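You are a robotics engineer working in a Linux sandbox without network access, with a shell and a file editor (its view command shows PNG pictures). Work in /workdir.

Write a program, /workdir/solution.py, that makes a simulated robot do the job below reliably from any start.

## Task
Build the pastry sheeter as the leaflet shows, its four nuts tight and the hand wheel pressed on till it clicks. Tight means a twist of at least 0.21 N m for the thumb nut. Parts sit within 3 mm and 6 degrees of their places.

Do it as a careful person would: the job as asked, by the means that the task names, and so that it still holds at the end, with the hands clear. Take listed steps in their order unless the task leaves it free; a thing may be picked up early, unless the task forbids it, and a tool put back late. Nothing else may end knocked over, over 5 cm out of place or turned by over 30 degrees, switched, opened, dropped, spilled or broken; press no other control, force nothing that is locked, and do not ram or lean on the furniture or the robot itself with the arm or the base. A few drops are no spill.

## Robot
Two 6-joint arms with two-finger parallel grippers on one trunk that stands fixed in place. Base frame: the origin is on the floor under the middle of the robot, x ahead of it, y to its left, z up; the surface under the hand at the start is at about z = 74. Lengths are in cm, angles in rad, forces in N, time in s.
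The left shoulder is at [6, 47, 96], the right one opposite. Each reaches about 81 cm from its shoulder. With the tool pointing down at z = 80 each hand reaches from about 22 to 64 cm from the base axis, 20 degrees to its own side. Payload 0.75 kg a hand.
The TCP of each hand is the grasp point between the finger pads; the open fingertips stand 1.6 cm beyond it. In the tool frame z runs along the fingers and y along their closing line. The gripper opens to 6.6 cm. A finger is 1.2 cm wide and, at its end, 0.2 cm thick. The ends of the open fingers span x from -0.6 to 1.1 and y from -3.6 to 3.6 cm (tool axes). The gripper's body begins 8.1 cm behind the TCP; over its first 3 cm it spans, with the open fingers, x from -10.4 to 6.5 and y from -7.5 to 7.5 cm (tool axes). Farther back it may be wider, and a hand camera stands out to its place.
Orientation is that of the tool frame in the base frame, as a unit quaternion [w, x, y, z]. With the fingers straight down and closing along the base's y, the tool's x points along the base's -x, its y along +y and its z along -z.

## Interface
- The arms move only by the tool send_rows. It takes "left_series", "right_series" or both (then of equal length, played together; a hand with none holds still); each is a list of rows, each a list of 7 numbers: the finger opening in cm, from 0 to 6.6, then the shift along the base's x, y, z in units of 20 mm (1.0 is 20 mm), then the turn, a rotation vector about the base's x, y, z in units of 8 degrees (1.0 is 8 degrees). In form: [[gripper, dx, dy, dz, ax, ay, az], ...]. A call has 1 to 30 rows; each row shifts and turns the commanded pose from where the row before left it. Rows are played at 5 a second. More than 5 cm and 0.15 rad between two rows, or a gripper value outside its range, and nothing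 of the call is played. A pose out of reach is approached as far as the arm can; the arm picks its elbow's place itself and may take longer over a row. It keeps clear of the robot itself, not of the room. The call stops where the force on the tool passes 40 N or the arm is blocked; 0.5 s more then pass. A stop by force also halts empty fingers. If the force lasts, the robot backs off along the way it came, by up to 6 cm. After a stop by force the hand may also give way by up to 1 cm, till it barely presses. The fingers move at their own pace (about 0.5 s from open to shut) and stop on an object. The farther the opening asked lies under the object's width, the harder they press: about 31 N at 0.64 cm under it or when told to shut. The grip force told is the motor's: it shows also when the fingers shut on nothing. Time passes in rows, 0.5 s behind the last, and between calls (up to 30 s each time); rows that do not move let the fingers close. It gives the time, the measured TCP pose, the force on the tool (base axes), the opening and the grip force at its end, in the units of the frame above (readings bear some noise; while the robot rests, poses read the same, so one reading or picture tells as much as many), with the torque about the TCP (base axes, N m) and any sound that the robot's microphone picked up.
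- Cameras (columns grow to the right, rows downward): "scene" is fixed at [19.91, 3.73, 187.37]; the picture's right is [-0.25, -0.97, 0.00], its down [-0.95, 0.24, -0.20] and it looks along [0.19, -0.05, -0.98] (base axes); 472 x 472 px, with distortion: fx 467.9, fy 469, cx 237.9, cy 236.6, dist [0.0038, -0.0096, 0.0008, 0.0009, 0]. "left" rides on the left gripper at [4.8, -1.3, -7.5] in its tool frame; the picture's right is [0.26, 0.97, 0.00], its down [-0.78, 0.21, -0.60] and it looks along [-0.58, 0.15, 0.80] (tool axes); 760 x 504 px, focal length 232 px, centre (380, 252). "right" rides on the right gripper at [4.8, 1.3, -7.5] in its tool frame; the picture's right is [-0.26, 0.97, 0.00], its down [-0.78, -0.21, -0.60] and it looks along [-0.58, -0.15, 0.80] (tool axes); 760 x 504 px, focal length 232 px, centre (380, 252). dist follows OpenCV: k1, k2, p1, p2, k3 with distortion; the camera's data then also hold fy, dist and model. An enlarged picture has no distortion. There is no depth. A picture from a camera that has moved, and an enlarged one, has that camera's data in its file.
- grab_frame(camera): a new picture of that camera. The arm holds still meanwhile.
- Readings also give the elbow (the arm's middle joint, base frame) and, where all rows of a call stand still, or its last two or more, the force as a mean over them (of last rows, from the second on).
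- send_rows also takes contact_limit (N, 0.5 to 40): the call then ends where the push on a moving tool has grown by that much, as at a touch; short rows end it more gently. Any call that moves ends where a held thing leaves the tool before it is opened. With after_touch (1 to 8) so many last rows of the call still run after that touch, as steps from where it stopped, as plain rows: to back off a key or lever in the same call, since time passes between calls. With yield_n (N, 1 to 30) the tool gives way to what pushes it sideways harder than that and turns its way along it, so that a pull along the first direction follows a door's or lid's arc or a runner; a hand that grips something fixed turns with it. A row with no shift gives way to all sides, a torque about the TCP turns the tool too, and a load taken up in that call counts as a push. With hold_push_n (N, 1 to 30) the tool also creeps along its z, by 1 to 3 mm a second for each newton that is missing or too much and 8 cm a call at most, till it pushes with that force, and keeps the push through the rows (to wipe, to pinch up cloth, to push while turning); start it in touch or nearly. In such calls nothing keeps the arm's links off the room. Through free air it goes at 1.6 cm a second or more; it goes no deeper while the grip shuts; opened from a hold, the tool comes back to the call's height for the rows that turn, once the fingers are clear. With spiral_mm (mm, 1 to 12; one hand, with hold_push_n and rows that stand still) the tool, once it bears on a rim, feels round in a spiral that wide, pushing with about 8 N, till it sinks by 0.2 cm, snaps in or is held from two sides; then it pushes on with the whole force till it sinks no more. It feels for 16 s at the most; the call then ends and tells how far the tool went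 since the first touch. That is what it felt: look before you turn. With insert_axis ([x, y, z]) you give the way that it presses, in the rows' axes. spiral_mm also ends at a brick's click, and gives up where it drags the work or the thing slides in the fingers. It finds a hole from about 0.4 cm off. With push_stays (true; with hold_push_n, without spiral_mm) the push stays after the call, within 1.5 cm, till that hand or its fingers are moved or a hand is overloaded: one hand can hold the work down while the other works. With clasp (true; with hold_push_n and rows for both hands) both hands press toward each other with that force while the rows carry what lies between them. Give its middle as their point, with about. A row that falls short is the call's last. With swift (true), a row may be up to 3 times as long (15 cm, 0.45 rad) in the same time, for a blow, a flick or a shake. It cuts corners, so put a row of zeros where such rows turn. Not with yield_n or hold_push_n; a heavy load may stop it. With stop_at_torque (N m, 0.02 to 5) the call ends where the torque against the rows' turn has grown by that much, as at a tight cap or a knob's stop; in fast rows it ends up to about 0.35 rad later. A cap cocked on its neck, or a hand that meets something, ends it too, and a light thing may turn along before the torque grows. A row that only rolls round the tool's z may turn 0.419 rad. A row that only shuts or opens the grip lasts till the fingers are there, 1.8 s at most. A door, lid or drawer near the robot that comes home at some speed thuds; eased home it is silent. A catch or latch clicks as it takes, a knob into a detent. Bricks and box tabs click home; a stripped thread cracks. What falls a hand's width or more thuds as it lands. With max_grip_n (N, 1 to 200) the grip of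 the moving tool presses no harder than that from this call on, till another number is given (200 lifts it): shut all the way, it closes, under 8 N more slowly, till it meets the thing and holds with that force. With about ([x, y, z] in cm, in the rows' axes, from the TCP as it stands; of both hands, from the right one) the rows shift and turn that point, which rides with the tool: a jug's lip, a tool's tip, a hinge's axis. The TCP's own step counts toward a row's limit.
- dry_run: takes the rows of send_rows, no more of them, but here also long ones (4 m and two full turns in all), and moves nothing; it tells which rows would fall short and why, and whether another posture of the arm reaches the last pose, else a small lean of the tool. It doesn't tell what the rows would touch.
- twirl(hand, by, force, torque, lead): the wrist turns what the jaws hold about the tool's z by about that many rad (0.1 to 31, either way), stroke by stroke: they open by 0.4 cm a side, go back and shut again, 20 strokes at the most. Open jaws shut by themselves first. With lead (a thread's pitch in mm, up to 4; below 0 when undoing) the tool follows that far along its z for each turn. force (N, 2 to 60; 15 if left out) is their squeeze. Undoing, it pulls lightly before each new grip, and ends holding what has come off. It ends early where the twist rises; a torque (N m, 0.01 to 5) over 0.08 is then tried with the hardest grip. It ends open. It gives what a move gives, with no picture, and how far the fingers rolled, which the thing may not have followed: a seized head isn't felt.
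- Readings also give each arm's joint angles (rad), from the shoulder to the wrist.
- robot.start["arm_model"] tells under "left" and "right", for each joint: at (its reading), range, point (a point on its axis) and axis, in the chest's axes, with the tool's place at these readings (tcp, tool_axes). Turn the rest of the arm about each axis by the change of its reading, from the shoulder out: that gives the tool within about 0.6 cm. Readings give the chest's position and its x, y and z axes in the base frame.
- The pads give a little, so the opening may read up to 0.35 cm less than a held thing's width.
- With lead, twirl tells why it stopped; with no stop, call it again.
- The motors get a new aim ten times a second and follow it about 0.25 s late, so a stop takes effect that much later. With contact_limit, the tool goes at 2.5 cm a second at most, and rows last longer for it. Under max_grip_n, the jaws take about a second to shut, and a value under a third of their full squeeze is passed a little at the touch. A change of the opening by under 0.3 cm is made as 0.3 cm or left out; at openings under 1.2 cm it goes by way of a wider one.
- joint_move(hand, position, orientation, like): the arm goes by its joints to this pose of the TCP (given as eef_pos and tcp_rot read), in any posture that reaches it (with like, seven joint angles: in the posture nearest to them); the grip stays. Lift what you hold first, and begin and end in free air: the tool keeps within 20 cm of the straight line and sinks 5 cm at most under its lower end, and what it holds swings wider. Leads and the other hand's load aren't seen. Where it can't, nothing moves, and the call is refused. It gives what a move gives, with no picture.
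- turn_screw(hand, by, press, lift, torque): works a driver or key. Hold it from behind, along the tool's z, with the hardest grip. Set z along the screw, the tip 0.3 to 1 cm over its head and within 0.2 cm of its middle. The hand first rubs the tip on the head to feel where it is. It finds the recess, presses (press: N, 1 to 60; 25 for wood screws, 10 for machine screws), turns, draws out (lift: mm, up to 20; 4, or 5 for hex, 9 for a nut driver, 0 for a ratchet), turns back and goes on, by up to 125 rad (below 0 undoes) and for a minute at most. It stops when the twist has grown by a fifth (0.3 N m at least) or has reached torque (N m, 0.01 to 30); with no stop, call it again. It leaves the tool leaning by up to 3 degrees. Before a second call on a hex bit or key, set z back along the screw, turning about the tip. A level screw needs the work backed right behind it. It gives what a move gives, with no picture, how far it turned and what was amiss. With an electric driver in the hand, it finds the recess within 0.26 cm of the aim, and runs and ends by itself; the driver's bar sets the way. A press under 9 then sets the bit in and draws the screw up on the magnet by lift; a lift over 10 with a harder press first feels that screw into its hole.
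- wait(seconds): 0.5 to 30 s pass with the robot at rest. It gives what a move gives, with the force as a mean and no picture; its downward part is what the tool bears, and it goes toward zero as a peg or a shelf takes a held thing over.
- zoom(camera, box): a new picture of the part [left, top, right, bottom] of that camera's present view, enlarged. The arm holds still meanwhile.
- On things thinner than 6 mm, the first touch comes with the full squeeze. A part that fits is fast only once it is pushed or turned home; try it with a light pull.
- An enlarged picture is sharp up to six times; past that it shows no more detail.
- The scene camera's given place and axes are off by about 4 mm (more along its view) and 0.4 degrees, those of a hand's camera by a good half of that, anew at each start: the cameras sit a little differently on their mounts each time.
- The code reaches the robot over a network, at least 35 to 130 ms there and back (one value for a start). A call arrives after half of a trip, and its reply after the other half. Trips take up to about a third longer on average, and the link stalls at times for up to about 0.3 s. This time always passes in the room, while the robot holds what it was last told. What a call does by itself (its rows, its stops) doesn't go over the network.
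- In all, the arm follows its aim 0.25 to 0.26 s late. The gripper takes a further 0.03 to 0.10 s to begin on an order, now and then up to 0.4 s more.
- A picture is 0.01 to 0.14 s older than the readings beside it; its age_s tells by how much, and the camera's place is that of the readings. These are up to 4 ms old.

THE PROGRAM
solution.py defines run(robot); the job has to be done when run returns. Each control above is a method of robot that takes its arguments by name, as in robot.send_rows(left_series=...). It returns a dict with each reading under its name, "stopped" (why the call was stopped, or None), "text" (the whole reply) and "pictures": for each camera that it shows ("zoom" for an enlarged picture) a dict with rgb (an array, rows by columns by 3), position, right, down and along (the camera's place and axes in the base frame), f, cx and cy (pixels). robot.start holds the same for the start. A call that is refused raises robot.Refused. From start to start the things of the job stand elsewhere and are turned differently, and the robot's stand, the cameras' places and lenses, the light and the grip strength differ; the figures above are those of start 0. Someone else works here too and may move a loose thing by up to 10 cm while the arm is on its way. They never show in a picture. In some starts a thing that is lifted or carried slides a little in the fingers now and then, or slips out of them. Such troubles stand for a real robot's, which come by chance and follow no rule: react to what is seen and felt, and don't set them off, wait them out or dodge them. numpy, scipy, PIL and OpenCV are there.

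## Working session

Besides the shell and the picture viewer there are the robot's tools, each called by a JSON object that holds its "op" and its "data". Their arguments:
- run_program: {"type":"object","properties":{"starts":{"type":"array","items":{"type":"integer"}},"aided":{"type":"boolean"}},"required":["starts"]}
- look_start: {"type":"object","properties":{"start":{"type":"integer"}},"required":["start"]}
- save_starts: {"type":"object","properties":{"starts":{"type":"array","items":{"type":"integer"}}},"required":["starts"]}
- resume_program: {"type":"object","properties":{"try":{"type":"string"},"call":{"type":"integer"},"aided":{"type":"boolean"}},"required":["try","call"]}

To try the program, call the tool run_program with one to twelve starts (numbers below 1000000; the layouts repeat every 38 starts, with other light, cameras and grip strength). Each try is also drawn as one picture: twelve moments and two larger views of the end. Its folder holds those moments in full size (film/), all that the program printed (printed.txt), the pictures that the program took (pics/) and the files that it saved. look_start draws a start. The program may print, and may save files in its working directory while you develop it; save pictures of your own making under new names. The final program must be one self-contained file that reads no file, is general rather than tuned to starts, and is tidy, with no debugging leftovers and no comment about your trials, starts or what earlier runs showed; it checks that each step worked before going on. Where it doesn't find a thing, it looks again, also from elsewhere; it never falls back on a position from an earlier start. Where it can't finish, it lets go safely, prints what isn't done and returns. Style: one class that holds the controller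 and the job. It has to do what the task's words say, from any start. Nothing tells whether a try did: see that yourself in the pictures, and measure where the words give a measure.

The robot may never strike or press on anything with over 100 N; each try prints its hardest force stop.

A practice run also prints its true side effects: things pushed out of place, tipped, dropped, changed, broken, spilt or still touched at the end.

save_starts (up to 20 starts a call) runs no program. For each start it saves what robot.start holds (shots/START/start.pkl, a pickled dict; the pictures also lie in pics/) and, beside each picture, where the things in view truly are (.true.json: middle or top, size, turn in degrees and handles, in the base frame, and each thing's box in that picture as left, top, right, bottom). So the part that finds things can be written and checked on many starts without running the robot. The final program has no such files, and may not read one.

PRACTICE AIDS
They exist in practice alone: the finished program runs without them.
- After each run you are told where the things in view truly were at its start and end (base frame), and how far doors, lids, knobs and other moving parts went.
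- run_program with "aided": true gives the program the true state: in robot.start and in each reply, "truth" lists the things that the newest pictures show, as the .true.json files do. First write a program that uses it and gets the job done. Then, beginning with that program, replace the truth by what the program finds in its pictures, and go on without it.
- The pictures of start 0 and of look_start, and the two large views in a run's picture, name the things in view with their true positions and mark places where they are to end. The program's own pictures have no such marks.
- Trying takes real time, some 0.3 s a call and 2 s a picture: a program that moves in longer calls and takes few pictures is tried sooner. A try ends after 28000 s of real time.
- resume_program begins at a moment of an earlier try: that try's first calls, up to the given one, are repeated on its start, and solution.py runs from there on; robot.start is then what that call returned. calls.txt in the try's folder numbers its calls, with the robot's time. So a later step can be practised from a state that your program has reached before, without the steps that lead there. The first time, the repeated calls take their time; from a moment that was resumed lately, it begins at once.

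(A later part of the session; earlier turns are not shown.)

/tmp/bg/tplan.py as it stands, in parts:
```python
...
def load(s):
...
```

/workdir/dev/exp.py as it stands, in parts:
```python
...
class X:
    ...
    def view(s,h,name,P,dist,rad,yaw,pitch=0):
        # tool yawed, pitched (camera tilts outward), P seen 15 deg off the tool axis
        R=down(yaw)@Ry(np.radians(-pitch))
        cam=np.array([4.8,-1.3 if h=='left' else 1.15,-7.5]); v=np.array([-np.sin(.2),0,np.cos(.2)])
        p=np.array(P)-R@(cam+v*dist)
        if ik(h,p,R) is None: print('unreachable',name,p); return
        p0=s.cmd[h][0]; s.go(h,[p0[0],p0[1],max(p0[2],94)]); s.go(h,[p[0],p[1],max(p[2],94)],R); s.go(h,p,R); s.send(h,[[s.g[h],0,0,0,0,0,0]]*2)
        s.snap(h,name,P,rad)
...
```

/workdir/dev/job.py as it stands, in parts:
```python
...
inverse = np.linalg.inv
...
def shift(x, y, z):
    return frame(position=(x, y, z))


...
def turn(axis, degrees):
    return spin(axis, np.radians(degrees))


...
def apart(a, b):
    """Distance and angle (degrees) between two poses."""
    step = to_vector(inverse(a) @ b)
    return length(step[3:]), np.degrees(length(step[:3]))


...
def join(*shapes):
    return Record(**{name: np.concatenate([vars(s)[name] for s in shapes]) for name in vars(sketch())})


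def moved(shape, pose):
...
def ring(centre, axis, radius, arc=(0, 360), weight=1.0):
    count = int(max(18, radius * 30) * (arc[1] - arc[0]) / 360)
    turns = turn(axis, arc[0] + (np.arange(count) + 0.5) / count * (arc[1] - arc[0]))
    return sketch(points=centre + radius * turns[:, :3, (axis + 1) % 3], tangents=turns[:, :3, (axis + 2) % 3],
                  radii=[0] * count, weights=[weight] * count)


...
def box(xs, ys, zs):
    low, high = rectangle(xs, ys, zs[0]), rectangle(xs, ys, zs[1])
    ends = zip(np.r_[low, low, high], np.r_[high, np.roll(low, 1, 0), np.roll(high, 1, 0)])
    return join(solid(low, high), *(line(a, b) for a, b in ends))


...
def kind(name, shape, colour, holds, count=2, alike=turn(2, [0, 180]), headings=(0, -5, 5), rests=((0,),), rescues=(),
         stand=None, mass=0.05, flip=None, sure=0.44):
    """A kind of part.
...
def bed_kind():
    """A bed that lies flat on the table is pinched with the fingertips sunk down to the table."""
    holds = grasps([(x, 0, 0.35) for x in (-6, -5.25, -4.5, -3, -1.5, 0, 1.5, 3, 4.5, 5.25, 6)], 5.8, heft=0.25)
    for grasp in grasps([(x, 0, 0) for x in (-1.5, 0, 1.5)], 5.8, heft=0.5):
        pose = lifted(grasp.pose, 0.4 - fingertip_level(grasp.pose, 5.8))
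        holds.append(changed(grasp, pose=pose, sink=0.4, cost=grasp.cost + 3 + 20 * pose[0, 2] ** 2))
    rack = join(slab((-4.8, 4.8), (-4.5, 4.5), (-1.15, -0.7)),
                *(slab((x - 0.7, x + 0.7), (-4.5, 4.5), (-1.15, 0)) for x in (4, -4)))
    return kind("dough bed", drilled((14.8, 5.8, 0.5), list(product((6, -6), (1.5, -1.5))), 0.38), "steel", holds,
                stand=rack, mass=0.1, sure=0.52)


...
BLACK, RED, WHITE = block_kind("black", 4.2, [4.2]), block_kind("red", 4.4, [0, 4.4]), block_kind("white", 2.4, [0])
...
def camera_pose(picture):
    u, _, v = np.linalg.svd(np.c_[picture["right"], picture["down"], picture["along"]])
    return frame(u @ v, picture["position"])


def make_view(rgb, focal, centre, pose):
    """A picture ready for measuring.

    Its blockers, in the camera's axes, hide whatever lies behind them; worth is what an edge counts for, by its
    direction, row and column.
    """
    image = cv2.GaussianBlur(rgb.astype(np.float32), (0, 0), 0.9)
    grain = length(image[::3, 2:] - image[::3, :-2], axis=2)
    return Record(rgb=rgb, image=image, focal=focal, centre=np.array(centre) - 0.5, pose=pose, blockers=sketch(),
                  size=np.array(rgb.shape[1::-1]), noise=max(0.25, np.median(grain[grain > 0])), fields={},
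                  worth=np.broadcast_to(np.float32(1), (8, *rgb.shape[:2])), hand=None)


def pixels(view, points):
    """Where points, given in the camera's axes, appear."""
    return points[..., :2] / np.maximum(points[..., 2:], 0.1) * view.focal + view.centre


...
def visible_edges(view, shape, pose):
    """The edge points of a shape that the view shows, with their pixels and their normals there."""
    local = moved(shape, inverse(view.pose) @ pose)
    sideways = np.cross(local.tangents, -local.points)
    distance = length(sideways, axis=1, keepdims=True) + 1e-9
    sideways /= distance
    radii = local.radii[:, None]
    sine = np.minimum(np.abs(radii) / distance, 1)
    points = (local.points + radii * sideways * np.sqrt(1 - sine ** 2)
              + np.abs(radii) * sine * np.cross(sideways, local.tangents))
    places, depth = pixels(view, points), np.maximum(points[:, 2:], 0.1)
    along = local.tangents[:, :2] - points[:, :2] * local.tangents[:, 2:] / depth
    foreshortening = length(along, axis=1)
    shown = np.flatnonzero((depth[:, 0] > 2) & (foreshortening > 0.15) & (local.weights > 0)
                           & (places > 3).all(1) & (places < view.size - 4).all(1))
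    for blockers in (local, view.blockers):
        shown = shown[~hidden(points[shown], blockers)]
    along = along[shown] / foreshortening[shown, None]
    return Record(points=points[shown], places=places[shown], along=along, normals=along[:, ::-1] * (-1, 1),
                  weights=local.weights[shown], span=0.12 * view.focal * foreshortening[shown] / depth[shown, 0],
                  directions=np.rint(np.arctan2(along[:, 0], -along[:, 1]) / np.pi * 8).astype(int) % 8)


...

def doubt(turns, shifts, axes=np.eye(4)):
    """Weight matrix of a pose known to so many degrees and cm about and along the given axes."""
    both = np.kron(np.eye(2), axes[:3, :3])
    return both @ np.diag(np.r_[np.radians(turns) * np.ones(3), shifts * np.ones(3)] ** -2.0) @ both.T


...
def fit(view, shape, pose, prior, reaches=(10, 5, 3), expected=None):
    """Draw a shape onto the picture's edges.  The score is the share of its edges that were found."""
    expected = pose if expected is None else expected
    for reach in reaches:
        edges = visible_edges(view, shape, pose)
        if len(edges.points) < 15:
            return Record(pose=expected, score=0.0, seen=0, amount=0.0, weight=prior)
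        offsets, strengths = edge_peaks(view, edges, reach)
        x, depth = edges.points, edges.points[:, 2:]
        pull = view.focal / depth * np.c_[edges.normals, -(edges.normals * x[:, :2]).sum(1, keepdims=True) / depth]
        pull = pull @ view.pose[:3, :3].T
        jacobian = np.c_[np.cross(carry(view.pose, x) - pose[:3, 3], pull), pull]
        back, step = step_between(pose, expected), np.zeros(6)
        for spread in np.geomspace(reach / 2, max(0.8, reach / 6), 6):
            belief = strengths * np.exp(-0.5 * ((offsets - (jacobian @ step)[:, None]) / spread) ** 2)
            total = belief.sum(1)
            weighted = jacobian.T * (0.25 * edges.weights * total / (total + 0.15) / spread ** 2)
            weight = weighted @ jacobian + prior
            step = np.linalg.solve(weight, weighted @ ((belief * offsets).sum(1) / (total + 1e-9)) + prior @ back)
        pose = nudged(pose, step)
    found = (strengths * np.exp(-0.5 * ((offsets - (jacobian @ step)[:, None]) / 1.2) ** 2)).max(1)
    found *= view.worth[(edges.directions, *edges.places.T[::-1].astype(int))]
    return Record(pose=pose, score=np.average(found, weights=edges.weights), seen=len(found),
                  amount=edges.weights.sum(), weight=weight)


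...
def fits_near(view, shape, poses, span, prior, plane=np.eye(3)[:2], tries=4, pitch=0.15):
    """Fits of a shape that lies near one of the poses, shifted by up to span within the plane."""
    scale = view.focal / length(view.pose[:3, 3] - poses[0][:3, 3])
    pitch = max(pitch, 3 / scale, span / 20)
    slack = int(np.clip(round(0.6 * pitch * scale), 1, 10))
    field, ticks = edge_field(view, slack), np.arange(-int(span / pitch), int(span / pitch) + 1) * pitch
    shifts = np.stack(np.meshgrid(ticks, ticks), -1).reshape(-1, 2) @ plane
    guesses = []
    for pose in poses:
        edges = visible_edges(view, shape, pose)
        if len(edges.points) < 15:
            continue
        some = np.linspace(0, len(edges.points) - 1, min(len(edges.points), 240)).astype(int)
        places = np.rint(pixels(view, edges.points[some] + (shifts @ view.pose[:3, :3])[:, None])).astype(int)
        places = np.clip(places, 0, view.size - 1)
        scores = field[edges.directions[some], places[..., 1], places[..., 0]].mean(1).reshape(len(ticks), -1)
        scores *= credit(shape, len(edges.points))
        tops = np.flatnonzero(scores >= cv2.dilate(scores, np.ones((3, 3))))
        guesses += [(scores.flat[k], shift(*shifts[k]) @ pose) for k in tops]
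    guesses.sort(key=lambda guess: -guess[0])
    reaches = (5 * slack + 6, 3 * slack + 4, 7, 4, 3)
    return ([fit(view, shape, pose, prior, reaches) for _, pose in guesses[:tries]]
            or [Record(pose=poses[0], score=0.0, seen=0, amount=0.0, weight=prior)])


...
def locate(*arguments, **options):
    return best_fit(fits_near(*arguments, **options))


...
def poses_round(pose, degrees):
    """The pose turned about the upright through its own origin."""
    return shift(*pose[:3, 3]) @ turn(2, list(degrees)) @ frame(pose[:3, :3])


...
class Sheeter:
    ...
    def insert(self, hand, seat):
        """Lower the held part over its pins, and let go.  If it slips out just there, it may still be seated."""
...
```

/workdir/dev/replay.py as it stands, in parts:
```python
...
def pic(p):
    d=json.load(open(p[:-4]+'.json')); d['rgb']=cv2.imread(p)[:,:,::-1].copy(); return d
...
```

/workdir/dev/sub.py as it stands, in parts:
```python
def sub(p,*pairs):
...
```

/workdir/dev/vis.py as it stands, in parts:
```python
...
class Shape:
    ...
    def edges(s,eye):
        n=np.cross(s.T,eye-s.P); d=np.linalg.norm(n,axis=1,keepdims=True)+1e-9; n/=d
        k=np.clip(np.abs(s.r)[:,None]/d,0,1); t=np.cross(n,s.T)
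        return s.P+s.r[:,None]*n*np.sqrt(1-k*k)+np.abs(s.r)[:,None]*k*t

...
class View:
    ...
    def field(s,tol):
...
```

View /tmp/m.png

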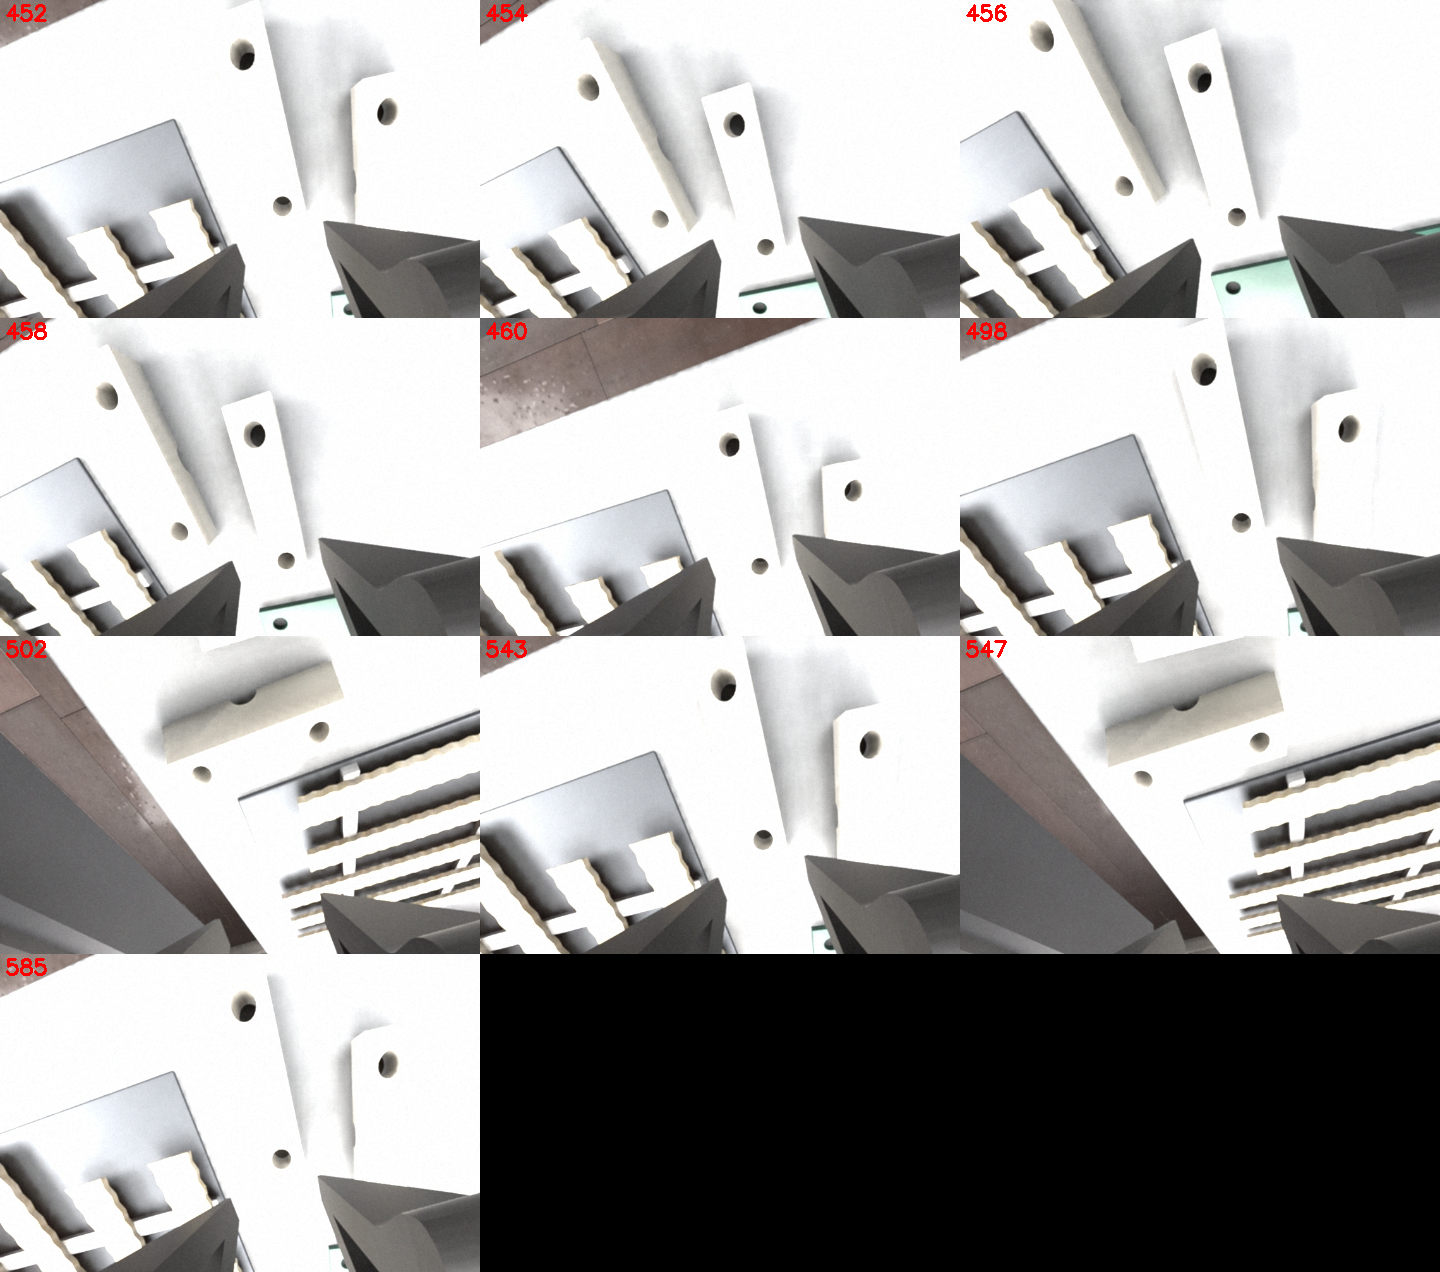

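```bash
cd /workdir && sed -n 1,215p src/a_geometry.py; cat runs/062_start669094/pics/452_zoom.json; cat dev/sub.py; cat dev/main_roll.py; cat mk.sh
```

```text
"""Builds the pastry sheeter with both arms.

Every part is an edge model that is fitted to the pictures.  The arms calibrate
themselves on the sheeter's base, and each grasp, hand-over and insertion is
chosen for reach and clearance.  Lengths are in cm, poses are 4 x 4 matrices.
"""
import heapq
import re
import time
from contextlib import suppress
from functools import lru_cache
from itertools import islice, product
from types import SimpleNamespace as Record

import cv2
import numpy as np
from scipy.optimize import least_squares
from scipy.spatial import ConvexHull
from scipy.spatial.transform import Rotation

TABLE, NEAR_EDGE, FAR_EDGE = 74.0, 22.0, 61.0
WORK_AREA = ((17.0, 79.0), (-66.0, 54.0))
UP = np.array([0.0, 0.0, 1.0])
inverse = np.linalg.inv
length = np.linalg.norm


def changed(record, **fields):
    return Record(**{**vars(record), **fields})


# ---------------------------------------------------------------- poses

def frame(rotation=np.eye(3), position=(0, 0, 0)):
    pose = np.eye(4)
    pose[:3, :3], pose[:3, 3] = rotation, position
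    return pose


def shift(x, y, z):
    return frame(position=(x, y, z))


def spin(axis, angle):
    """Turn about axis 0, 1 or 2 by one angle or an array of them, in rad."""
    pose = np.tile(np.eye(4), np.shape(angle) + (1, 1))
    i, j = (axis + 1) % 3, (axis + 2) % 3
    pose[..., i, i] = pose[..., j, j] = np.cos(angle)
    pose[..., j, i], pose[..., i, j] = np.sin(angle), -np.sin(angle)
    return pose


def turn(axis, degrees):
    return spin(axis, np.radians(degrees))


def lifted(pose, height, way=UP):
    """The pose moved along a direction by one distance or an array of them."""
    moved = pose + np.zeros(np.shape(height) + (1, 1))
    moved[..., :3, 3] += np.multiply.outer(height, way)
    return moved


def carry(pose, points):
    return points @ np.swapaxes(pose[..., :3, :3], -1, -2) + pose[..., None, :3, 3]


def to_vector(pose):
    return np.r_[Rotation.from_matrix(pose[:3, :3]).as_rotvec(), pose[:3, 3]]


def to_pose(vector):
    return frame(Rotation.from_rotvec(vector[:3]).as_matrix(), vector[3:])


def apart(a, b):
    """Distance and angle (degrees) between two poses."""
    step = to_vector(inverse(a) @ b)
    return length(step[3:]), np.degrees(length(step[:3]))


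def pointing_down(direction):
    """The smallest turn that makes a direction point down."""
    axis = np.cross(direction, -UP) + (1e-9, 0, 0)
    return to_pose(np.r_[axis / length(axis) * np.arctan2(length(axis), -direction[2]), 0, 0, 0])


def upright(pose, height):
    """The level pose with the same heading, at the given height."""
    return shift(*pose[:2, 3], height) @ spin(2, np.arctan2(pose[1, 0], pose[0, 0]))


# ---------------------------------------------------------------- the arms

SHOULDER = {"left": np.array([6.0, 47.0, 96.0]), "right": np.array([6.0, -47.0, 96.0])}
JOINT_SIGNS = {"left": np.array([-1, 1, 1, -1, 1, -1]), "right": np.ones(6)}
UPPER_ARM, FOREARM, HAND_LENGTH = (5.955, 0.0, 30.0), 30.0, 19.98
JOINT_LIMITS = np.array([[-2.0, -1.2, 0.5, -2.6, 0.3, -2.95], [2.0, 1.2, 2.9, 2.6, 2.1, 2.95]])
JOINT_LEVERS = np.array([50.0, 50.0, 35.0, 20.0, 20.0, 8.0])
ARM_ERRORS = np.r_[np.radians([1.5, 1.5, 1.5, 4, 4, 4, 0.3, 0.3, 0.3]), 0.25, 0.25, 0.25]  # joints, camera mount
STIFFNESS = np.array([155, 196, 196, 90, 90, 30])  # N m per rad
FULL_STRETCH = 59.2
SAFE_MOMENT, LAST_MOMENT, FULL_MOMENT = 32.3, 35.3, 36.5  # the shoulder lifts for sure, hardly, and not at all
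FINGERS_DOWN = turn(1, 180)
PAD = np.array([0.25, 0.0, 0.9])
WIDEST = 6.6


def arm_frames(side, joints):
    """Poses of the elbow, the wrist and the tool."""
    q = np.moveaxis(joints, -1, 0)
    elbow = shift(*SHOULDER[side]) @ spin(2, q[0]) @ spin(1, q[1]) @ shift(*UPPER_ARM)
    wrist = elbow @ spin(1, q[2]) @ shift(0, 0, FOREARM) @ spin(2, q[3]) @ spin(1, q[4])
    return elbow, wrist, wrist @ spin(2, q[5]) @ shift(0, 0, HAND_LENGTH)


def tool_at(side, joints):
    return arm_frames(side, joints)[2]


def joints_for(side, tool, limit=FULL_STRETCH + 0.4):
    """Joint angles for tool poses, and the stretch from shoulder to wrist that they ask for."""
    x, y, z = np.moveaxis(tool[..., :3, 3] - HAND_LENGTH * tool[..., :3, 2] - SHOULDER[side], -1, 0)
    upper, crook = length(UPPER_ARM), np.arctan2(UPPER_ARM[0], UPPER_ARM[2])
    waist, stretch = np.arctan2(y, x), np.sqrt(x * x + y * y + z * z)
    bend = np.arccos((np.clip(stretch, 5, limit) ** 2 - upper ** 2 - FOREARM ** 2) / (2 * upper * FOREARM))
    pitch = np.arctan2(np.hypot(x, y), z) - np.arctan2(FOREARM * np.sin(bend), upper + FOREARM * np.cos(bend))
    rest = spin(1, -pitch - bend) @ spin(2, -waist) @ tool
    joints = (waist, pitch - crook, bend + crook, np.arctan2(rest[..., 1, 2], rest[..., 0, 2]),
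              np.arccos(np.clip(rest[..., 2, 2], -1, 1)), np.arctan2(rest[..., 2, 1], -rest[..., 2, 0]))
    return np.stack(joints, -1), stretch


def moments(joints, load):
    """How hard the arm's weight and a load bear on the shoulder and the elbow, as their sag in mrad."""
    q = np.moveaxis(joints, -1, 0)
    elbow = UPPER_ARM[0] * np.cos(q[1]) + UPPER_ARM[2] * np.sin(q[1])
    forearm = FOREARM * np.sin(q[1] + q[2])
    hand = HAND_LENGTH * (np.sin(q[1] + q[2]) * np.cos(q[4]) + np.cos(q[1] + q[2]) * np.sin(q[4]) * np.cos(q[3]))
    return (0.30 * elbow + 0.25 * (elbow + forearm) + (0.09 + 0.5 * load) * (elbow + forearm + hand),
            0.14 * forearm + (0.05 + 0.5 * load) * (forearm + hand))


def joint_play(joints, load):
    """Middle and half width of the band in which a joint's command may lie without moving it."""
    on_shoulder, on_elbow = moments(joints, load)
    middle = np.array([0, -on_shoulder, -on_elbow, 0, 0, 0])
    half = np.array([2.8, 8 + 0.5 * abs(on_shoulder), 4.5 + 0.6 * abs(on_elbow), 3.5, 4.5, 2.5])
    return middle / 1000, half / 1000


# ---------------------------------------------------------------- shapes

def sketch(**fields):
    """A shape: visible edges (points, tangents, radii, weights) and convex solids (planes, corners, dots)."""
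    empty = dict(points=(0, 3), tangents=(0, 3), radii=(0,), weights=(0,),
                 planes=(0, 10, 4), bounds=(0, 4), corners=(0, 3), dots=(0, 3))
    return Record(**{name: np.asarray(fields.get(name, np.zeros(size)), float) for name, size in empty.items()})


def join(*shapes):
    return Record(**{name: np.concatenate([vars(s)[name] for s in shapes]) for name in vars(sketch())})


def moved(shape, pose):
    rotation = pose[:3, :3].T
    normals = shape.planes[..., :3] @ rotation
    offsets = shape.planes[..., 3:] - normals @ pose[:3, 3:]
    return sketch(points=carry(pose, shape.points), tangents=shape.tangents @ rotation, radii=shape.radii,
                  weights=shape.weights, planes=np.concatenate([normals, offsets], -1),
                  bounds=np.c_[carry(pose, shape.bounds[:, :3]), shape.bounds[:, 3]],
                  corners=carry(pose, shape.corners), dots=carry(pose, shape.dots))


def line(a, b, radius=0.0, weight=1.0):
    """A straight edge; with a radius, one outline of the cylinder round it."""
    a, b = np.asarray(a, float), np.asarray(b, float)
    size = length(b - a)
    count = int(size / (0.2 + size / 100)) + 1
    return sketch(points=a + np.outer((np.arange(count) + 0.5) / count, b - a), radii=[radius] * count,
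                  tangents=[(b - a) / size] * count, weights=[weight] * count)


def ring(centre, axis, radius, arc=(0, 360), weight=1.0):
    count = int(max(18, radius * 30) * (arc[1] - arc[0]) / 360)
    turns = turn(axis, arc[0] + (np.arange(count) + 0.5) / count * (arc[1] - arc[0]))
    return sketch(points=centre + radius * turns[:, :3, (axis + 1) % 3], tangents=turns[:, :3, (axis + 2) % 3],
                  radii=[0] * count, weights=[weight] * count)


def solid(first, second):
    """The convex body between two polygons with the same number of corners."""
    corners = np.r_[first, second].astype(float)
    planes = ConvexHull(corners).equations
    planes = planes[np.unique(planes.round(4) + 0.0, axis=0, return_index=True)[1]]
    ends = zip(np.r_[first, first, second], np.r_[second, np.roll(first, 1, 0), np.roll(second, 1, 0)])
    dots = np.concatenate([np.linspace(a, b, int(length(b - a) / 0.9) + 2) for a, b in ends])
    middle = corners.mean(0)
    return sketch(planes=[np.resize(planes, (10, 4))], corners=np.resize(corners, (16, 3)),
                  dots=np.unique(dots, axis=0), bounds=[np.r_[middle, length(corners - middle, axis=1).max()]])


def rectangle(xs, ys, z):
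    return np.array([(xs[0], ys[0], z), (xs[1], ys[0], z), (xs[1], ys[1], z), (xs[0], ys[1], z)])


def slab(xs, ys, zs):
    return solid(rectangle(xs, ys, zs[0]), rectangle(xs, ys, zs[1]))


def box(xs, ys, zs):
    low, high = rectangle(xs, ys, zs[0]), rectangle(xs, ys, zs[1])
    ends = zip(np.r_[low, low, high], np.r_[high, np.roll(low, 1, 0), np.roll(high, 1, 0)])
    return join(solid(low, high), *(line(a, b) for a, b in ends))

{"position": [25.68, -46.76, 89.24], "right": [0.2465, 0.9687, -0.0269], "down": [0.8227, -0.1945, 0.5342], "along": [0.5123, -0.1538, -0.8449], "f": 434.1, "cx": 448.4, "cy": 472.1, "age_s": 0.079}def sub(p,*pairs):
    p='/workdir/src/'+p if '/' not in p else p
    s=open(p).read()
    for a,b in pairs:
        if isinstance(a,tuple):
            i=s.index(a[0]); j=s.index(a[1],i) if a[1] else len(s); s=s[:i]+b+s[j:]
        else:
            assert a in s,(p,a); s=s.replace(a,b)
    open(p,'w').write(s)
import os; os.environ['OMP_NUM_THREADS']=os.environ['OPENBLAS_NUM_THREADS']='1'
import sys; sys.path.insert(0,'/workdir/dev')
from wrap import *
CAP[0]=17
def run(robot):
    s,resumed=begin(robot)
    try:
        s.persist(s.get_ready); s.persist(s.fetch_ahead)
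        for seat in SEATS[:8]: s.persist(s.complete,seat)
        s.log('DONE')
    except Exception: traceback.print_exc(file=sys.stdout); s.log('FAILED cpu %.0f'%time.process_time())
#!/bin/sh
cat /workdir/src/[a-z]_*.py > /workdir/dev/job.py
```

```bash
cd /workdir && sed -n 215,310p src/a_geometry.py; cat dev/wrap.py; sed -n 1,75p src/e_motion.py; ls dev
```

```text
def rod(centre, axis, radius, span, rims=(None, None), weight=1.0):
    """A cylinder; rims gives the radii of the rings seen at its ends (0: none, None: its own)."""
    ends = [np.array(centre, float) + along * np.eye(3)[axis] for along in span]
    octagon = radius * turn(axis, np.arange(8) * 45)[:, :3, (axis + 1) % 3]
    rings = [ring(end, axis, rim or radius, weight=weight) for end, rim in zip(ends, rims) if rim != 0]
    outlines = [line(*ends, sign * radius, weight) for sign in (1, -1)]
    return join(solid(ends[0] + octagon, ends[1] + octagon), *rings, *outlines)


def drilled(size, holes, radius):
    x, y, z = size
    return join(box((-x / 2, x / 2), (-y / 2, y / 2), (0, z)),
                *(ring((*hole, level), 2, radius) for hole in holes for level in (0, z)))


def bearing_block(height, grooves):
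    shape = drilled((8.0, 2.0, height), [(2.8, 0), (-2.8, 0)], 0.48)
    for level in grooves:
        cut = (np.abs(shape.points[:, 0]) < 0.65) & (np.abs(shape.points[:, 2] - level) < 0.1)
        shape.weights[cut] = 0
        arc = (90, 270) if level else (-90, 90)
        shape = join(shape, *(ring((0, y, level), 1, 0.625, arc, 2) for y in (1, -1)),
                     *(line((x, -1, level), (x, 1, level)) for x in (0.625, -0.625)))
    return shape


def roller(stub):
    extension = [rod((0, 0, 0), 0, 0.6, (9.8, stub), (0, None), 4)] if stub > 9.8 else []
    return join(rod((0, 0, 0), 0, 2.0, (-7.5, 7.5)), rod((0, 0, 0), 0, 0.6, (-9.8, -7.5), (None, 0), 2),
                rod((0, 0, 0), 0, 0.6, (7.5, 9.8), (0, 0 if extension else None), 2), *extension)


@lru_cache
def gripper(opening):
    half = opening / 2
    pieces = [slab((-2.8, 2.5), (-7.6, 7.6), (-10.3, -7.4)), slab((4.0, 6.4), (-2.4, 2.4), (-9.2, -6.9)),
              slab((-7.5, 2.0), (-2.0, 2.0), (-14.0, -11.0)), slab((-3.5, 3.5), (-3.5, 3.5), (-23.0, -14.0)),
              solid(*(np.array([(-10.5, y, -9.4), (-6.0, y, -11.0), (-7.5, y, -14.0), (-11.4, y, -12.3)])
                      for y in (-2.3, 2.3)))]
    for sign in (1, -1):
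        root = sign * (half + 0.35), sign * (half + 2.75)
        tip = rectangle((-0.4, 0.9), (sign * half, sign * (half + 0.22)), 1.6)
        pieces += [solid(tip, rectangle((-2.4, 2.6), root, -4.0)), slab((-2.8, 2.8), root, (-7.4, -4.0))]
    return join(*pieces)


def own_fingers(opening):
    """The fingers as they stand in the view of their hand's camera."""
    return join(*(solid(rectangle((-0.5, 1.0), sign * (opening / 2 + np.array([-0.1, 0.35])), 1.7),
                        rectangle((-3.6, 3.6), sign * (opening / 2 + np.array([0.85, 4.2])), -7.4))
                  for sign in (1, -1)))


def whole_arm(side, joints):
    """The links of an arm and its gripper, generously measured."""
    elbow, _, tool = arm_frames(side, joints)
    upper, lower = slab((-10, 4), (-5, 5), (-UPPER_ARM[2], 4)), slab((-3.5, 3.5), (-3.5, 3.5), (0, FOREARM + 4))
    return join(moved(upper, elbow), moved(lower, elbow @ spin(1, joints[2])), moved(gripper(WIDEST), tool))


def filled(shape):
    """Points along a shape's edges and across its middle."""
    return np.r_[shape.dots, shape.dots * (1, 0.33, 1)]


def depth_outside(points, planes):
    """How far each point lies outside the nearest of the solids."""
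    flat = planes.transpose(1, 0, 2).reshape(-1, 4).astype(np.float32)
    heights = flat[:, :3] @ points.T.astype(np.float32) + flat[:, 3:]
    return heights.reshape(10, len(planes), -1).max(0).min(0)


def off_the_robot(points):
    """How far points lie outside the zone that the robot keeps free round its platform and its shoulders."""
    x, y, z = np.moveaxis(points, -1, 0)
    return np.minimum(np.maximum(x - 18.5, z - 84.4), np.maximum(np.hypot(x - 6, np.abs(y) - 47) - 9.8, z - 104))


def clearance(shape, poses, world, care=3.0, floor=TABLE):
    """The gap between the shape at each pose and the world's solids, the table or the robot, at most care."""
    dots = carry(poses, shape.dots)
    gaps = np.minimum(np.minimum(dots[..., 2] - floor, off_the_robot(dots)), care)
    low, high = dots.min((0, 1)) - care, dots.max((0, 1)) + care
    middles, radii = world.bounds[:, :3], world.bounds[:, 3]
    near = length(middles - np.clip(middles, low, high), axis=1) < radii
    if near.any():
        inside = dots[..., 2] < world.corners[:, 2].max() + care
        gaps[inside] = np.minimum(gaps[inside], depth_outside(dots[inside], world.planes[near]))
    gaps = gaps.min(1)
    others = world.dots[((world.dots > low) & (world.dots < high)).all(1)][::2]
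    if len(others):
        local = carry(inverse(poses), others).reshape(-1, 3)
        gaps = np.minimum(gaps, depth_outside(local, shape.planes).reshape(len(poses), -1).min(1))
    return gaps
import sys,pickle,time,os,json,traceback,functools; sys.path.insert(0,'/workdir/dev')
import job
from job import *
np.set_printoptions(precision=2,suppress=True,linewidth=220)
CAP=[125]
class Proxy:
    def __init__(s,r,n=0): s.r=r; s.n=n; s.start=r.start; s.Refused=r.Refused; s.fmax=0
    def __getattr__(s,k):
        f=getattr(s.r,k)
        def g(**a):
            if time.time()-T0>60*CAP[0]: print('FAILED time cap'); raise KeyError('cap')
            s.n+=1; o=f(**a)
            if o.get('stopped'): print('   STOP',s.n,k,o['stopped'][:100])
            t=o.get('text','')
            if 'short by' in t and k!='dry_run': print('   SHORT',s.n,t[t.find('(row'):t.find('(row')+90].split('\n')[0])
            for l in t.splitlines():
                if any(w in l.lower() for w in ('sound','heard','click','thud','crack')): print('   HEARD',s.n,l[:150])
            return o
        return g
OBJ=list(KINDS)+list(SEATS)
class P(pickle.Pickler):
    def persistent_id(s,o):
        if isinstance(o,Record):
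            for i,x in enumerate(OBJ):
                if x is o: return i
class U(pickle.Unpickler):
    def persistent_load(s,i): return OBJ[i]
def save(S,tag):
    d={k:v for k,v in vars(S).items() if k!='robot'}; d['n']=S.robot.n
    P(open(f'state_{S.robot.n:04d}_{tag}.pkl','wb')).dump(d)
def restore(robot,f):
    d=U(open(f,'rb')).load(); S=Dev.__new__(Dev); S.robot=Proxy(robot,d.pop('n')); vars(S).update(d); return S
def desc(g):
    z=g.pose[:3,2]; return '%+.1f/%+.0f%s'%(carry(g.pose,PAD[None])[0,0],np.degrees(np.arcsin(np.clip(z[0] if abs(z[1])<.05 else np.hypot(*z[:2]),-1,1))),('*' if g.width==5.4 else '')+('' if g.final else '~'))
def vec(a,b):
    v=to_vector(inverse(a)@b); return 'mm%s deg%s'%((v[3:]*10).round(1),np.degrees(v[:3]).round(1))
def overlay(view,shape,pose,name):
    im=np.ascontiguousarray(view.rgb[:,:,::-1].clip(0,255).astype(np.uint8))
    for p in visible_edges(view,shape,pose).places: cv2.circle(im,(int(round(p[0]*8)),int(round(p[1]*8))),7,(255,0,255),-1,cv2.LINE_AA,3)
    os.makedirs('ov',exist_ok=True); cv2.imwrite(f'ov/{name}.jpg',im)
CUR=[None]; T0=time.time()
_locate=job.locate
def locate_(view,shape,poses,*a,**k):
    f=_locate(view,shape,poses,*a,**k); S=CUR[0]; who=sys._getframe(1).f_code.co_name
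    if getattr(view,'hand',None) and who not in('recognise','thread_left'):
        name=next((k.name for k in KINDS if k.shape is shape),'?')
        print('    %d %s %s sc %.2f n %d %s'%(S.robot.n,who,name[:9],f.score,f.seen,vec(poses[0],f.pose)))
        overlay(view,shape,f.pose,'%04d_%s'%(S.robot.n,who))
        if os.path.exists('/workdir/dev/keepviews'):
            pickle.dump((view.rgb,view.focal,view.centre+.5,view.pose,view.blockers,name,poses,a,k,f.pose),open('ov/%04d.pkl'%S.robot.n,'wb'))
    return f
job.locate=locate_
_tell=job.tell_apart
def tell_(view,part,found):
    p=_tell(view,part,found)
    if apart(p,found.pose)[1]>90: print('    FLIPPED',part.name)
    return p
job.tell_apart=tell_
class Dev(Sheeter):
    def log(s,*a): print('%d m%.0f'%(s.robot.n,(time.time()-T0)/60),*a,flush=True)
    def send(s,hand,aims,**k):
        a0,q0=hand.aim.copy(),s.joints(hand)
        try: super().send(hand,aims,**k)
        finally:
            with open('moves.pkl','ab') as f: pickle.dump(dict(n=s.robot.n,side=hand.side,a0=a0,q0=q0,aims=np.array(aims),q=s.joints(hand),F=s.reading[hand.side+'_wrist_force'],T=s.reading[hand.side+'_wrist_torque'],held=hand.part and hand.part.kind.name,who=[sys._getframe(i).f_code.co_name for i in (1,2,3,4)],t=s.reading['clock']),f)
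    def make_out(s,view,part,centre,radius,without=(),rivals=()):
        t=time.process_time(); raw=[(r.pose,r.score) for r in rivals]; f=super().make_out(view,part,centre,radius,without,rivals)
        print('    %d MAKE_OUT %s r%.0f sc %.2f%s n %d at %s up %.0f/%.0f %.0fs'%(s.robot.n,part.name[:9],radius,f.score,'=' if any(f is r for r in rivals) else '',f.seen,f.pose[:3,3].round(1),*np.degrees(np.arccos(f.pose[2,[2,0]].clip(-1,1))),time.process_time()-t))
        overlay(view,part.shape,f.pose,'%04d_make_out'%s.robot.n)
        pickle.dump((view.rgb,view.focal,view.centre+.5,view.pose,view.blockers,part.name,centre,radius,s.world(without=without)),open('ov/%04d_mo.pkl'%s.robot.n,'wb'))
        return f
    def nudge(s,part):
        a=part.pose[:2,3]; super().nudge(part); s.log('NUDGE',part.kind.name,a,part.pose[:2,3]-a)
    def coax(s,part,seat):
        s.log('NUDGE coax',part.kind.name); super().coax(part,seat)
    def shift_machine(s,f,l):
        s.log('MACHINE sc %.2f'%f.score,vec(s.base,f.pose)); super().shift_machine(f,l)
    def get_ready(s):
        super().get_ready(); save(s,'surveyed')
    def scene_view(s):
        v=super().scene_view(); pickle.dump((v.rgb.clip(0,255).astype(np.uint8),v.focal,v.centre+.5,v.pose),open('scene_%04d.pkl'%s.robot.n,'wb')); return v
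    def survey(s):
        before=list(s.parts); super().survey(); s.log('survey',' '.join('%s(%.0f,%.0f)%s'%(p.kind.name[:2]+p.kind.name.split()[-1][:2],*p.pose[:2,3],('?%.0f'%p.doubt if p.doubt else '')+('r%.0f'%np.degrees(np.arccos(min(1,p.pose[2,2]))) if p.stray else '')) for p in s.parts if not p.seat and not any(p is q for q in before)))
    def adjust(s):
        m=super().adjust(); s._m=m; return m
    def calibrate(s):
        try: super().calibrate()
        finally:
            s.log('calib base',s.base[:2,3],'yaw %.1f'%np.degrees(np.arctan2(*s.base[1::-1,0])),'misfit',getattr(s,'_m',np.zeros(0)).round(1),'scene',s.scene_error[:2,3])
            for h in s.hands: print('   ',h.side,np.degrees(h.offsets),vec(np.eye(4),h.skew))
    def plan(s,parts,seat,**k):
        t=time.process_time(); p=super().plan(parts,seat,**k)
        s.log('plan',seat.kind.name,'%.0fs'%(time.process_time()-t),p and 'cost %.1f %s %s %s'%(p.cost,p.hand.side,desc(p.grasp),'' if not p.meeting else 'via %s %s'%(p.meeting.pose[:3,3].round(),desc(p.meeting.take) if p.meeting.taker else 'table')))
        return p
    def settle(s,hand,goal,*a,**k):
        n=s.robot.n; super().settle(hand,goal,*a,**k); print('    %d settle %d %s'%(s.robot.n,s.robot.n-n,vec(goal,s.tool(hand))))
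    def slide(s,hand,goal,*a,**k):
        super().slide(hand,goal,*a,**k)
        if sys._getframe(1).f_code.co_name not in('settle','let_go'): print('    %d slide %s F%s d%.1f'%(s.robot.n,(step_between(goal,s.tool(hand))[3:]*10).round(1),np.round(s.reading[hand.side+'_wrist_force']),joints_for(hand.side,goal)[1]))
    def set_jaws(s,hand,o,*a):
        super().set_jaws(hand,o,*a)
        if o==0: print('    %d shut %.2f'%(s.robot.n,s.width(hand)))
    def mount(s,seat):
        save(s,'s%d'%[x is seat for x in SEATS].index(True)); return super().mount(seat)
    def seek(s,hand,way,*a):
        t=s.tool(hand); super().seek(hand,way,*a); print('    %d SEEK %s %s'%(s.robot.n,(step_between(t,s.tool(hand))[3:]*10).round(1),np.degrees(step_between(t,s.tool(hand))[:3]).round(1)))
    def thrust(s,hand,f):
        t=s.tool(hand); super().thrust(hand,f); print('    %d SEEK thrust %.0f %s %s'%(s.robot.n,length(f),(step_between(t,s.tool(hand))[3:]*10).round(1),np.degrees(step_between(t,s.tool(hand))[:3]).round(1)))
    def screw(s,stroke,nut,step):
        twists=nut.twists; n=len(twists); r=super().screw(stroke,nut,step)
        print('    %d SCREW %s lean %.0f arc %.1f left %.1f -> %.1f peak %.2f w%.2f |'%(s.robot.n,stroke.hand.side[0],np.degrees(np.arcsin(np.hypot(*stroke.grasp[:2,2]))),stroke.arc,10*(nut.pose[2,3]-86.9),*r,s.width(stroke.hand)),' '.join('%.0f'%(100*t) for t in twists[n:])); return r
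    def press_on(s,hand,seat):
        save(s,'press'); super().press_on(hand,seat)
    def tighten(s,nut):
        save(s,'tighten'); super().tighten(nut)
    def recover(s):
        s.log('RECOVER',[s.width(h) for h in s.hands]); super().recover(); save(s,'rec')
def begin(robot):
    sys.stdout=open("log.txt","w",buffering=1)
    f='/workdir/dev/resume.txt'; path=open(f).read().strip() if os.path.exists(f) else ''
    S=restore(robot,path) if path else Dev(Proxy(robot)); CUR[0]=S; return S,bool(path)
def moves(f):
    o=[]
    with open(f,'rb') as h:
        while True:
            try: o.append(pickle.load(h))
            except EOFError: return o


class Sheeter:
    """The controller of both arms and the job that they do."""

    def __init__(self, robot):
        self.robot, self.reading = robot, robot.start
        self.hands = [self.new_hand(side) for side in SHOULDER]
        self.base, self.parts, self.stands, self.deadline = None, [], [], np.inf
        self.bare = self.scenery = np.zeros(GROUND.shape[:2], bool)
        self.scene_error, self.misses, self.lost, self.knocked = np.eye(4), [], {}, False
        self.lenses = {camera: Record(focal=picture["f"], centre=np.array([picture["cx"], picture["cy"]]),
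                                      size=np.array(picture["rgb"].shape[1::-1]))
                       for camera, picture in robot.start["pictures"].items()}

    def new_hand(self, side):
        hand = Record(side=side, offsets=np.zeros(6), skew=np.eye(4), opening=WIDEST, far_edge=FAR_EDGE,
                      floor=np.full(GROUND.shape[:2], TABLE), strength=FULL_MOMENT, way_out=UP, part=None, grasp=None,
                      sightings=[], stops=0, adrift=False)
        hand.aim = self.joints(hand)
        hand.mount = inverse(tool_at(side, hand.aim)) @ camera_pose(self.reading["pictures"][side])
        return hand

    # ------------------------------------------------------------ moving

    def joints(self, hand):
        """The joint angles, made finer by the other readings."""
        side, reading = hand.side, self.reading
        rough = np.delete(reading[side + "_joint angles"], 2) * JOINT_SIGNS[side]
        trials = rough + 1e-5 * np.eye(7, 6, -1)
        elbow, _, tool = arm_frames(side, trials)
        rotation = Rotation.from_quat(np.roll(reading[side + "_tcp_rot"], -1)).as_matrix()
        misfit = np.c_[(tool[:, :3, 3] - reading[side + "_eef_pos"]) / 0.012,
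                       (elbow[:, :3, 3] - reading[side + "_elbow"]) / 0.015,
                       (tool[:, :3, :3] - rotation).reshape(7, 9) / 0.0012, (trials - rough) / 0.0008]
        return rough - np.linalg.lstsq((misfit[1:] - misfit[0]).T / 1e-5, misfit[0], rcond=None)[0]

    def tool(self, hand):
        """Where the tool truly is."""
        return tool_at(hand.side, self.joints(hand) + hand.offsets)

    def posture(self, hand, tool, limit=FULL_STRETCH + 0.4):
        return joints_for(hand.side, tool, limit)[0] - hand.offsets

    def width(self, hand):
        return self.reading[hand.side + "_grip_width"]

    def send(self, hand, aims, **options):
        """Command the joint angles, one row each.  A stop raises RuntimeError."""
        for first in range(0, len(aims), 30):
            batch = np.array([hand.aim, *aims[first:first + 30]])
            tools = tool_at(hand.side, batch)
            steps = [step_between(a, b) for a, b in zip(tools, tools[1:])]
            rows = [np.r_[hand.opening, step[3:] / 2, np.degrees(step[:3]) / 8].tolist() for step in steps]
            self.reading = self.robot.send_rows(**{hand.side + "_series": rows}, **options)
            hand.aim = batch[-1]
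            hand.stops = hand.stops + 1 if re.search("force|blocked", self.reading["stopped"] or "") else 0
            self.knocked |= hand.stops > 0
            short = re.search(r"short by ([\d.]+) cm and ([\d.]+) rad", self.reading["text"])
            if self.reading["stopped"] or short and float(short[1]) + 8 * float(short[2]) > 0.5:
                hand.aim = self.joints(hand)
                for each in self.hands:
                    each.adrift = True
                raise RuntimeError(self.reading["stopped"] or f"the {hand.side} arm fell short")

    def seek(self, hand, way, force=6):
        """Press against the way out and feel round in a spiral until the held part sinks."""
        self.reading = self.robot.send_rows(**{hand.side + "_series": [[hand.opening, 0, 0, 0, 0, 0, 0]] * 2},
                                            hold_push_n=force, spiral_mm=4, insert_axis=(-way).tolist())
        hand.aim, hand.adrift = self.joints(hand), True

    def thrust(self, hand, force):
        """Press for a moment, each joint bearing just its share of the force so that none strains against another."""
        joints = self.joints(hand)
        tips = tool_at(hand.side, joints + 1e-5 * np.eye(7, 6, -1))[:, :3, 3]
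Ts.pkl
__pycache__
armfit.py
ba.py
calib.py
diag.py
diag2.py
diag3.py
dr.py
e.py
ends.py
ev.sh
exp.py
final_order.txt
final_v1.py
fitall.py
fits.pkl
fric.py
gm.py
job.py
job_old.py
kin.py
lay.py
lg.sh
main_drop.py
main_flow.py
main_quick.py
main_roll.py
maps.py
meas.py
meas2.py
mo.py
mo2.py
mock.py
mock_all.txt
models.py
mom.py
mont.py
mv.py
nutfit.py
nutfit2.py
nutlib.py
parts.py
probe_self.py
replay.py
resume_wheel.txt
scen.py
scores.py
slips.py
src_ctx10
src_ctx11
src_ctx12
src_ctx13
src_ctx6
src_ctx7
src_ctx8
src_ctx9
sub.py
t1.py
t_far.py
t_far2.py
t_far3.py
t_fing.py
t_fing2.py
t_k.py
t_mom.py
t_nut.py
t_spot.py
t_str.py
t_stub.py
t_survey.py
tfind.py
tplan.py
tw2.py
views.py
vis.py
wfit.py
wheel
wrap.py
x_crank.py
x_crank2.py
x_crank3.py
x_crank4.py
```

```bash
cd /workdir && export OMP_NUM_THREADS=1 OPENBLAS_NUM_THREADS=1 && cp -r src dev/src_ctx14 && cd dev && python - <<'E'
from sub import sub
sub('a_geometry.py',
('''    """A shape: visible edges (points, tangents, radii, weights) and convex solids (planes, corners, dots)."""
    empty = dict(points=(0, 3), tangents=(0, 3), radii=(0,), weights=(0,),
''','''    """A shape: visible edges (points, tangents, radii, weights, pale) and convex solids (planes, corners, dots)."""
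    empty = dict(points=(0, 3), tangents=(0, 3), radii=(0,), weights=(0,), pale=len(fields.get("points", ())),
'''),
("weights=shape.weights, planes=np.concatenate","weights=shape.weights, pale=shape.pale, planes=np.concatenate"),
('''def drilled(size, holes, radius):
    x, y, z = size
    return join(box((-x / 2, x / 2), (-y / 2, y / 2), (0, z)),
                *(ring((*hole, level), 2, radius) for hole in holes for level in (0, z)))


def bearing_block(height, grooves):
    shape = drilled((8.0, 2.0, height), [(2.8, 0), (-2.8, 0)], 0.48)
''','''def drilled(size, holes, radius, pale=False):
    """A box with holes.  The edges of a pale one vanish in glare, but its holes do not."""
    x, y, z = size
    body = box((-x / 2, x / 2), (-y / 2, y / 2), (0, z))
    body.pale[:] = pale
    return join(body, *(ring((*hole, level), 2, radius) for hole in holes for level in (0, z)))


def bearing_block(height, grooves, pale):
    shape = drilled((8.0, 2.0, height), [(2.8, 0), (-2.8, 0)], 0.48, pale)
'''))
sub('b_sheeter.py',("bearing_block(height, grooves)",'bearing_block(height, grooves, colour == "white")'),
('''    return kind("dough bed", drilled((14.8, 5.8, 0.5), list(product((6, -6), (1.5, -1.5))), 0.38), "steel", holds,
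                stand=rack, mass=0.1, sure=0.52)
''','''    shape = drilled((14.8, 5.8, 0.5), list(product((6, -6), (1.5, -1.5))), 0.38, pale=True)
    return kind("dough bed", shape, "steel", holds, stand=rack, mass=0.1, sure=0.52)
'''))
sub('c_vision.py',
('''    direction, row and column.
''','''    direction, row and column; glare marks the overexposed pixels.
'''),
("(8, *rgb.shape[:2])), hand=None)","(8, *rgb.shape[:2])), glare=image.min(2) > 248, hand=None)"),
('''                  weights=local.weights[shown], span=0.12 * view.focal * foreshortening[shown] / depth[shown, 0],
''','''                  weights=local.weights[shown], pale=local.pale[shown],
                  span=0.12 * view.focal * foreshortening[shown] / depth[shown, 0],
'''),
('''def doubt(turns, shifts''','''def showing(view, places, pale):
    """How far edge points can be expected to show at their pixels."""
    return 1 - 0.75 * pale * view.glare[places[..., 1], places[..., 0]]


def doubt(turns, shifts'''),
('''    return Record(pose=pose, score=np.average(found, weights=edges.weights), seen=len(found),
                  amount=edges.weights.sum(), weight=weight)
''','''    shares = edges.weights * showing(view, edges.places.astype(int), edges.pale)
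    return Record(pose=pose, score=np.average(found, weights=shares), seen=len(found), amount=shares.sum(),
                  weight=weight)
'''),
('''        scores = field[edges.directions[some], places[..., 1], places[..., 0]].mean(1).reshape(len(ticks), -1)
''','''        strengths = field[edges.directions[some], places[..., 1], places[..., 0]]
        scores = np.average(strengths, 1, showing(view, places, edges.pale[some])).reshape(len(ticks), -1)
'''))
E
cd .. && ./mk.sh && cat > dev/t_glare.py <<'E'
import sys,json,pickle; sys.path.insert(0,'/workdir/dev')
import job, final_v1 as old
from job import *
from replay import pic
np.set_printoptions(precision=2,suppress=True,linewidth=200)
D='/workdir/runs/062_start669094/pics/'
TR=[shift(29.2,-43.0,74)@turn(2,-6),shift(26.0,-47.7,74)@turn(2,-1)]
ims=[];cal={}
for k in (452,454,456,458,460,498,502,543,547,585):
    p=pic(D+'%d_zoom.png'%k); v=make_view(p['rgb'],p['f'],(p['cx'],p['cy']),camera_pose(p))
    both=join(*(moved(WHITE.shape,inverse(TR[0])@t) for t in TR))
    f=locate(v,both,poses_round(TR[0],(0,-4,4,-8,8)),3,doubt(5,1.5),tries=10); f=fit(v,both,f.pose,doubt(5,1.5))
    cal[k]=TR[0]@inverse(f.pose)@v.pose
    print(k,'%.2f'%f.score,np.array(apart(f.pose,TR[0])),'noise %.2f glare %.2f'%(v.noise,v.glare.mean()),np.median(v.image[v.glare],0))
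    im=p['rgb'][:,:,::-1].copy()
    for q in visible_edges(v,both,f.pose).places: cv2.circle(im,(int(q[0]),int(q[1])),2,(255,0,255),-1)
    ims.append(cv2.resize(im,(480,318)))
pickle.dump(cal,open('/tmp/cal.pkl','wb'))
while len(ims)%3: ims.append(np.zeros_like(ims[0]))
cv2.imwrite('/tmp/m.png',np.vstack([np.hstack(ims[i:i+3]) for i in range(0,len(ims),3)]))
E
python dev/t_glare.py; python -c "
import json
for t in json.load(open('/workdir/shots/28/pics/000_scene.true.json'))['things']:
    if 'white' in t['name'] or 'top' in t['name'] or 'lat' in t['name']: print(t)
" | cut -c1-250
```

```text
452 0.48 [0.38 2.08] noise 1.51 glare 0.60 [254.14 254.15 254.14]
454 0.52 [0.28 2.76] noise 1.47 glare 0.63 [254.12 254.12 254.12]
456 0.55 [0.37 2.64] noise 1.64 glare 0.54 [254.11 254.12 254.11]
458 0.53 [0.32 2.93] noise 1.50 glare 0.61 [254.11 254.13 254.12]
460 0.42 [0.33 2.61] noise 1.54 glare 0.56 [254.12 254.12 254.12]
498 0.46 [0.37 1.68] noise 1.59 glare 0.56 [254.13 254.12 254.11]
502 0.48 [0.49 2.11] noise 1.93 glare 0.38 [254.12 254.11 254.08]
543 0.48 [0.35 2.15] noise 1.53 glare 0.59 [254.12 254.13 254.12]
547 0.52 [0.44 2.33] noise 1.89 glare 0.38 [254.12 254.11 254.08]
585 0.44 [0.55 2.12] noise 1.37 glare 0.68 [254.13 254.13 254.13]
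{'name': 'white bearing block', 'centre': [29.2, -43.0, 75.2], 'size': [2.0, 8.0, 2.4], 'yaw': -96.0, 'tilt': 0, 'foot_top_z': [74.0, 76.4], 'box': [277, 100, 309, 124]}
{'name': 'white bearing block', 'centre': [26.0, -47.7, 75.2], 'size': [2.0, 8.0, 2.4], 'yaw': -91.0, 'tilt': 0, 'foot_top_z': [74.0, 76.4], 'box': [295, 89, 327, 112]}
{'name': 'bridge plate', 'centre': [40.5, -37.0, 75.5], 'size': [20.0, 8.0, 3.0], 'yaw': -97.0, 'tilt': 0, 'foot_top_z': [74.0, 77.0], 'box': [211, 79, 276, 157]}
```

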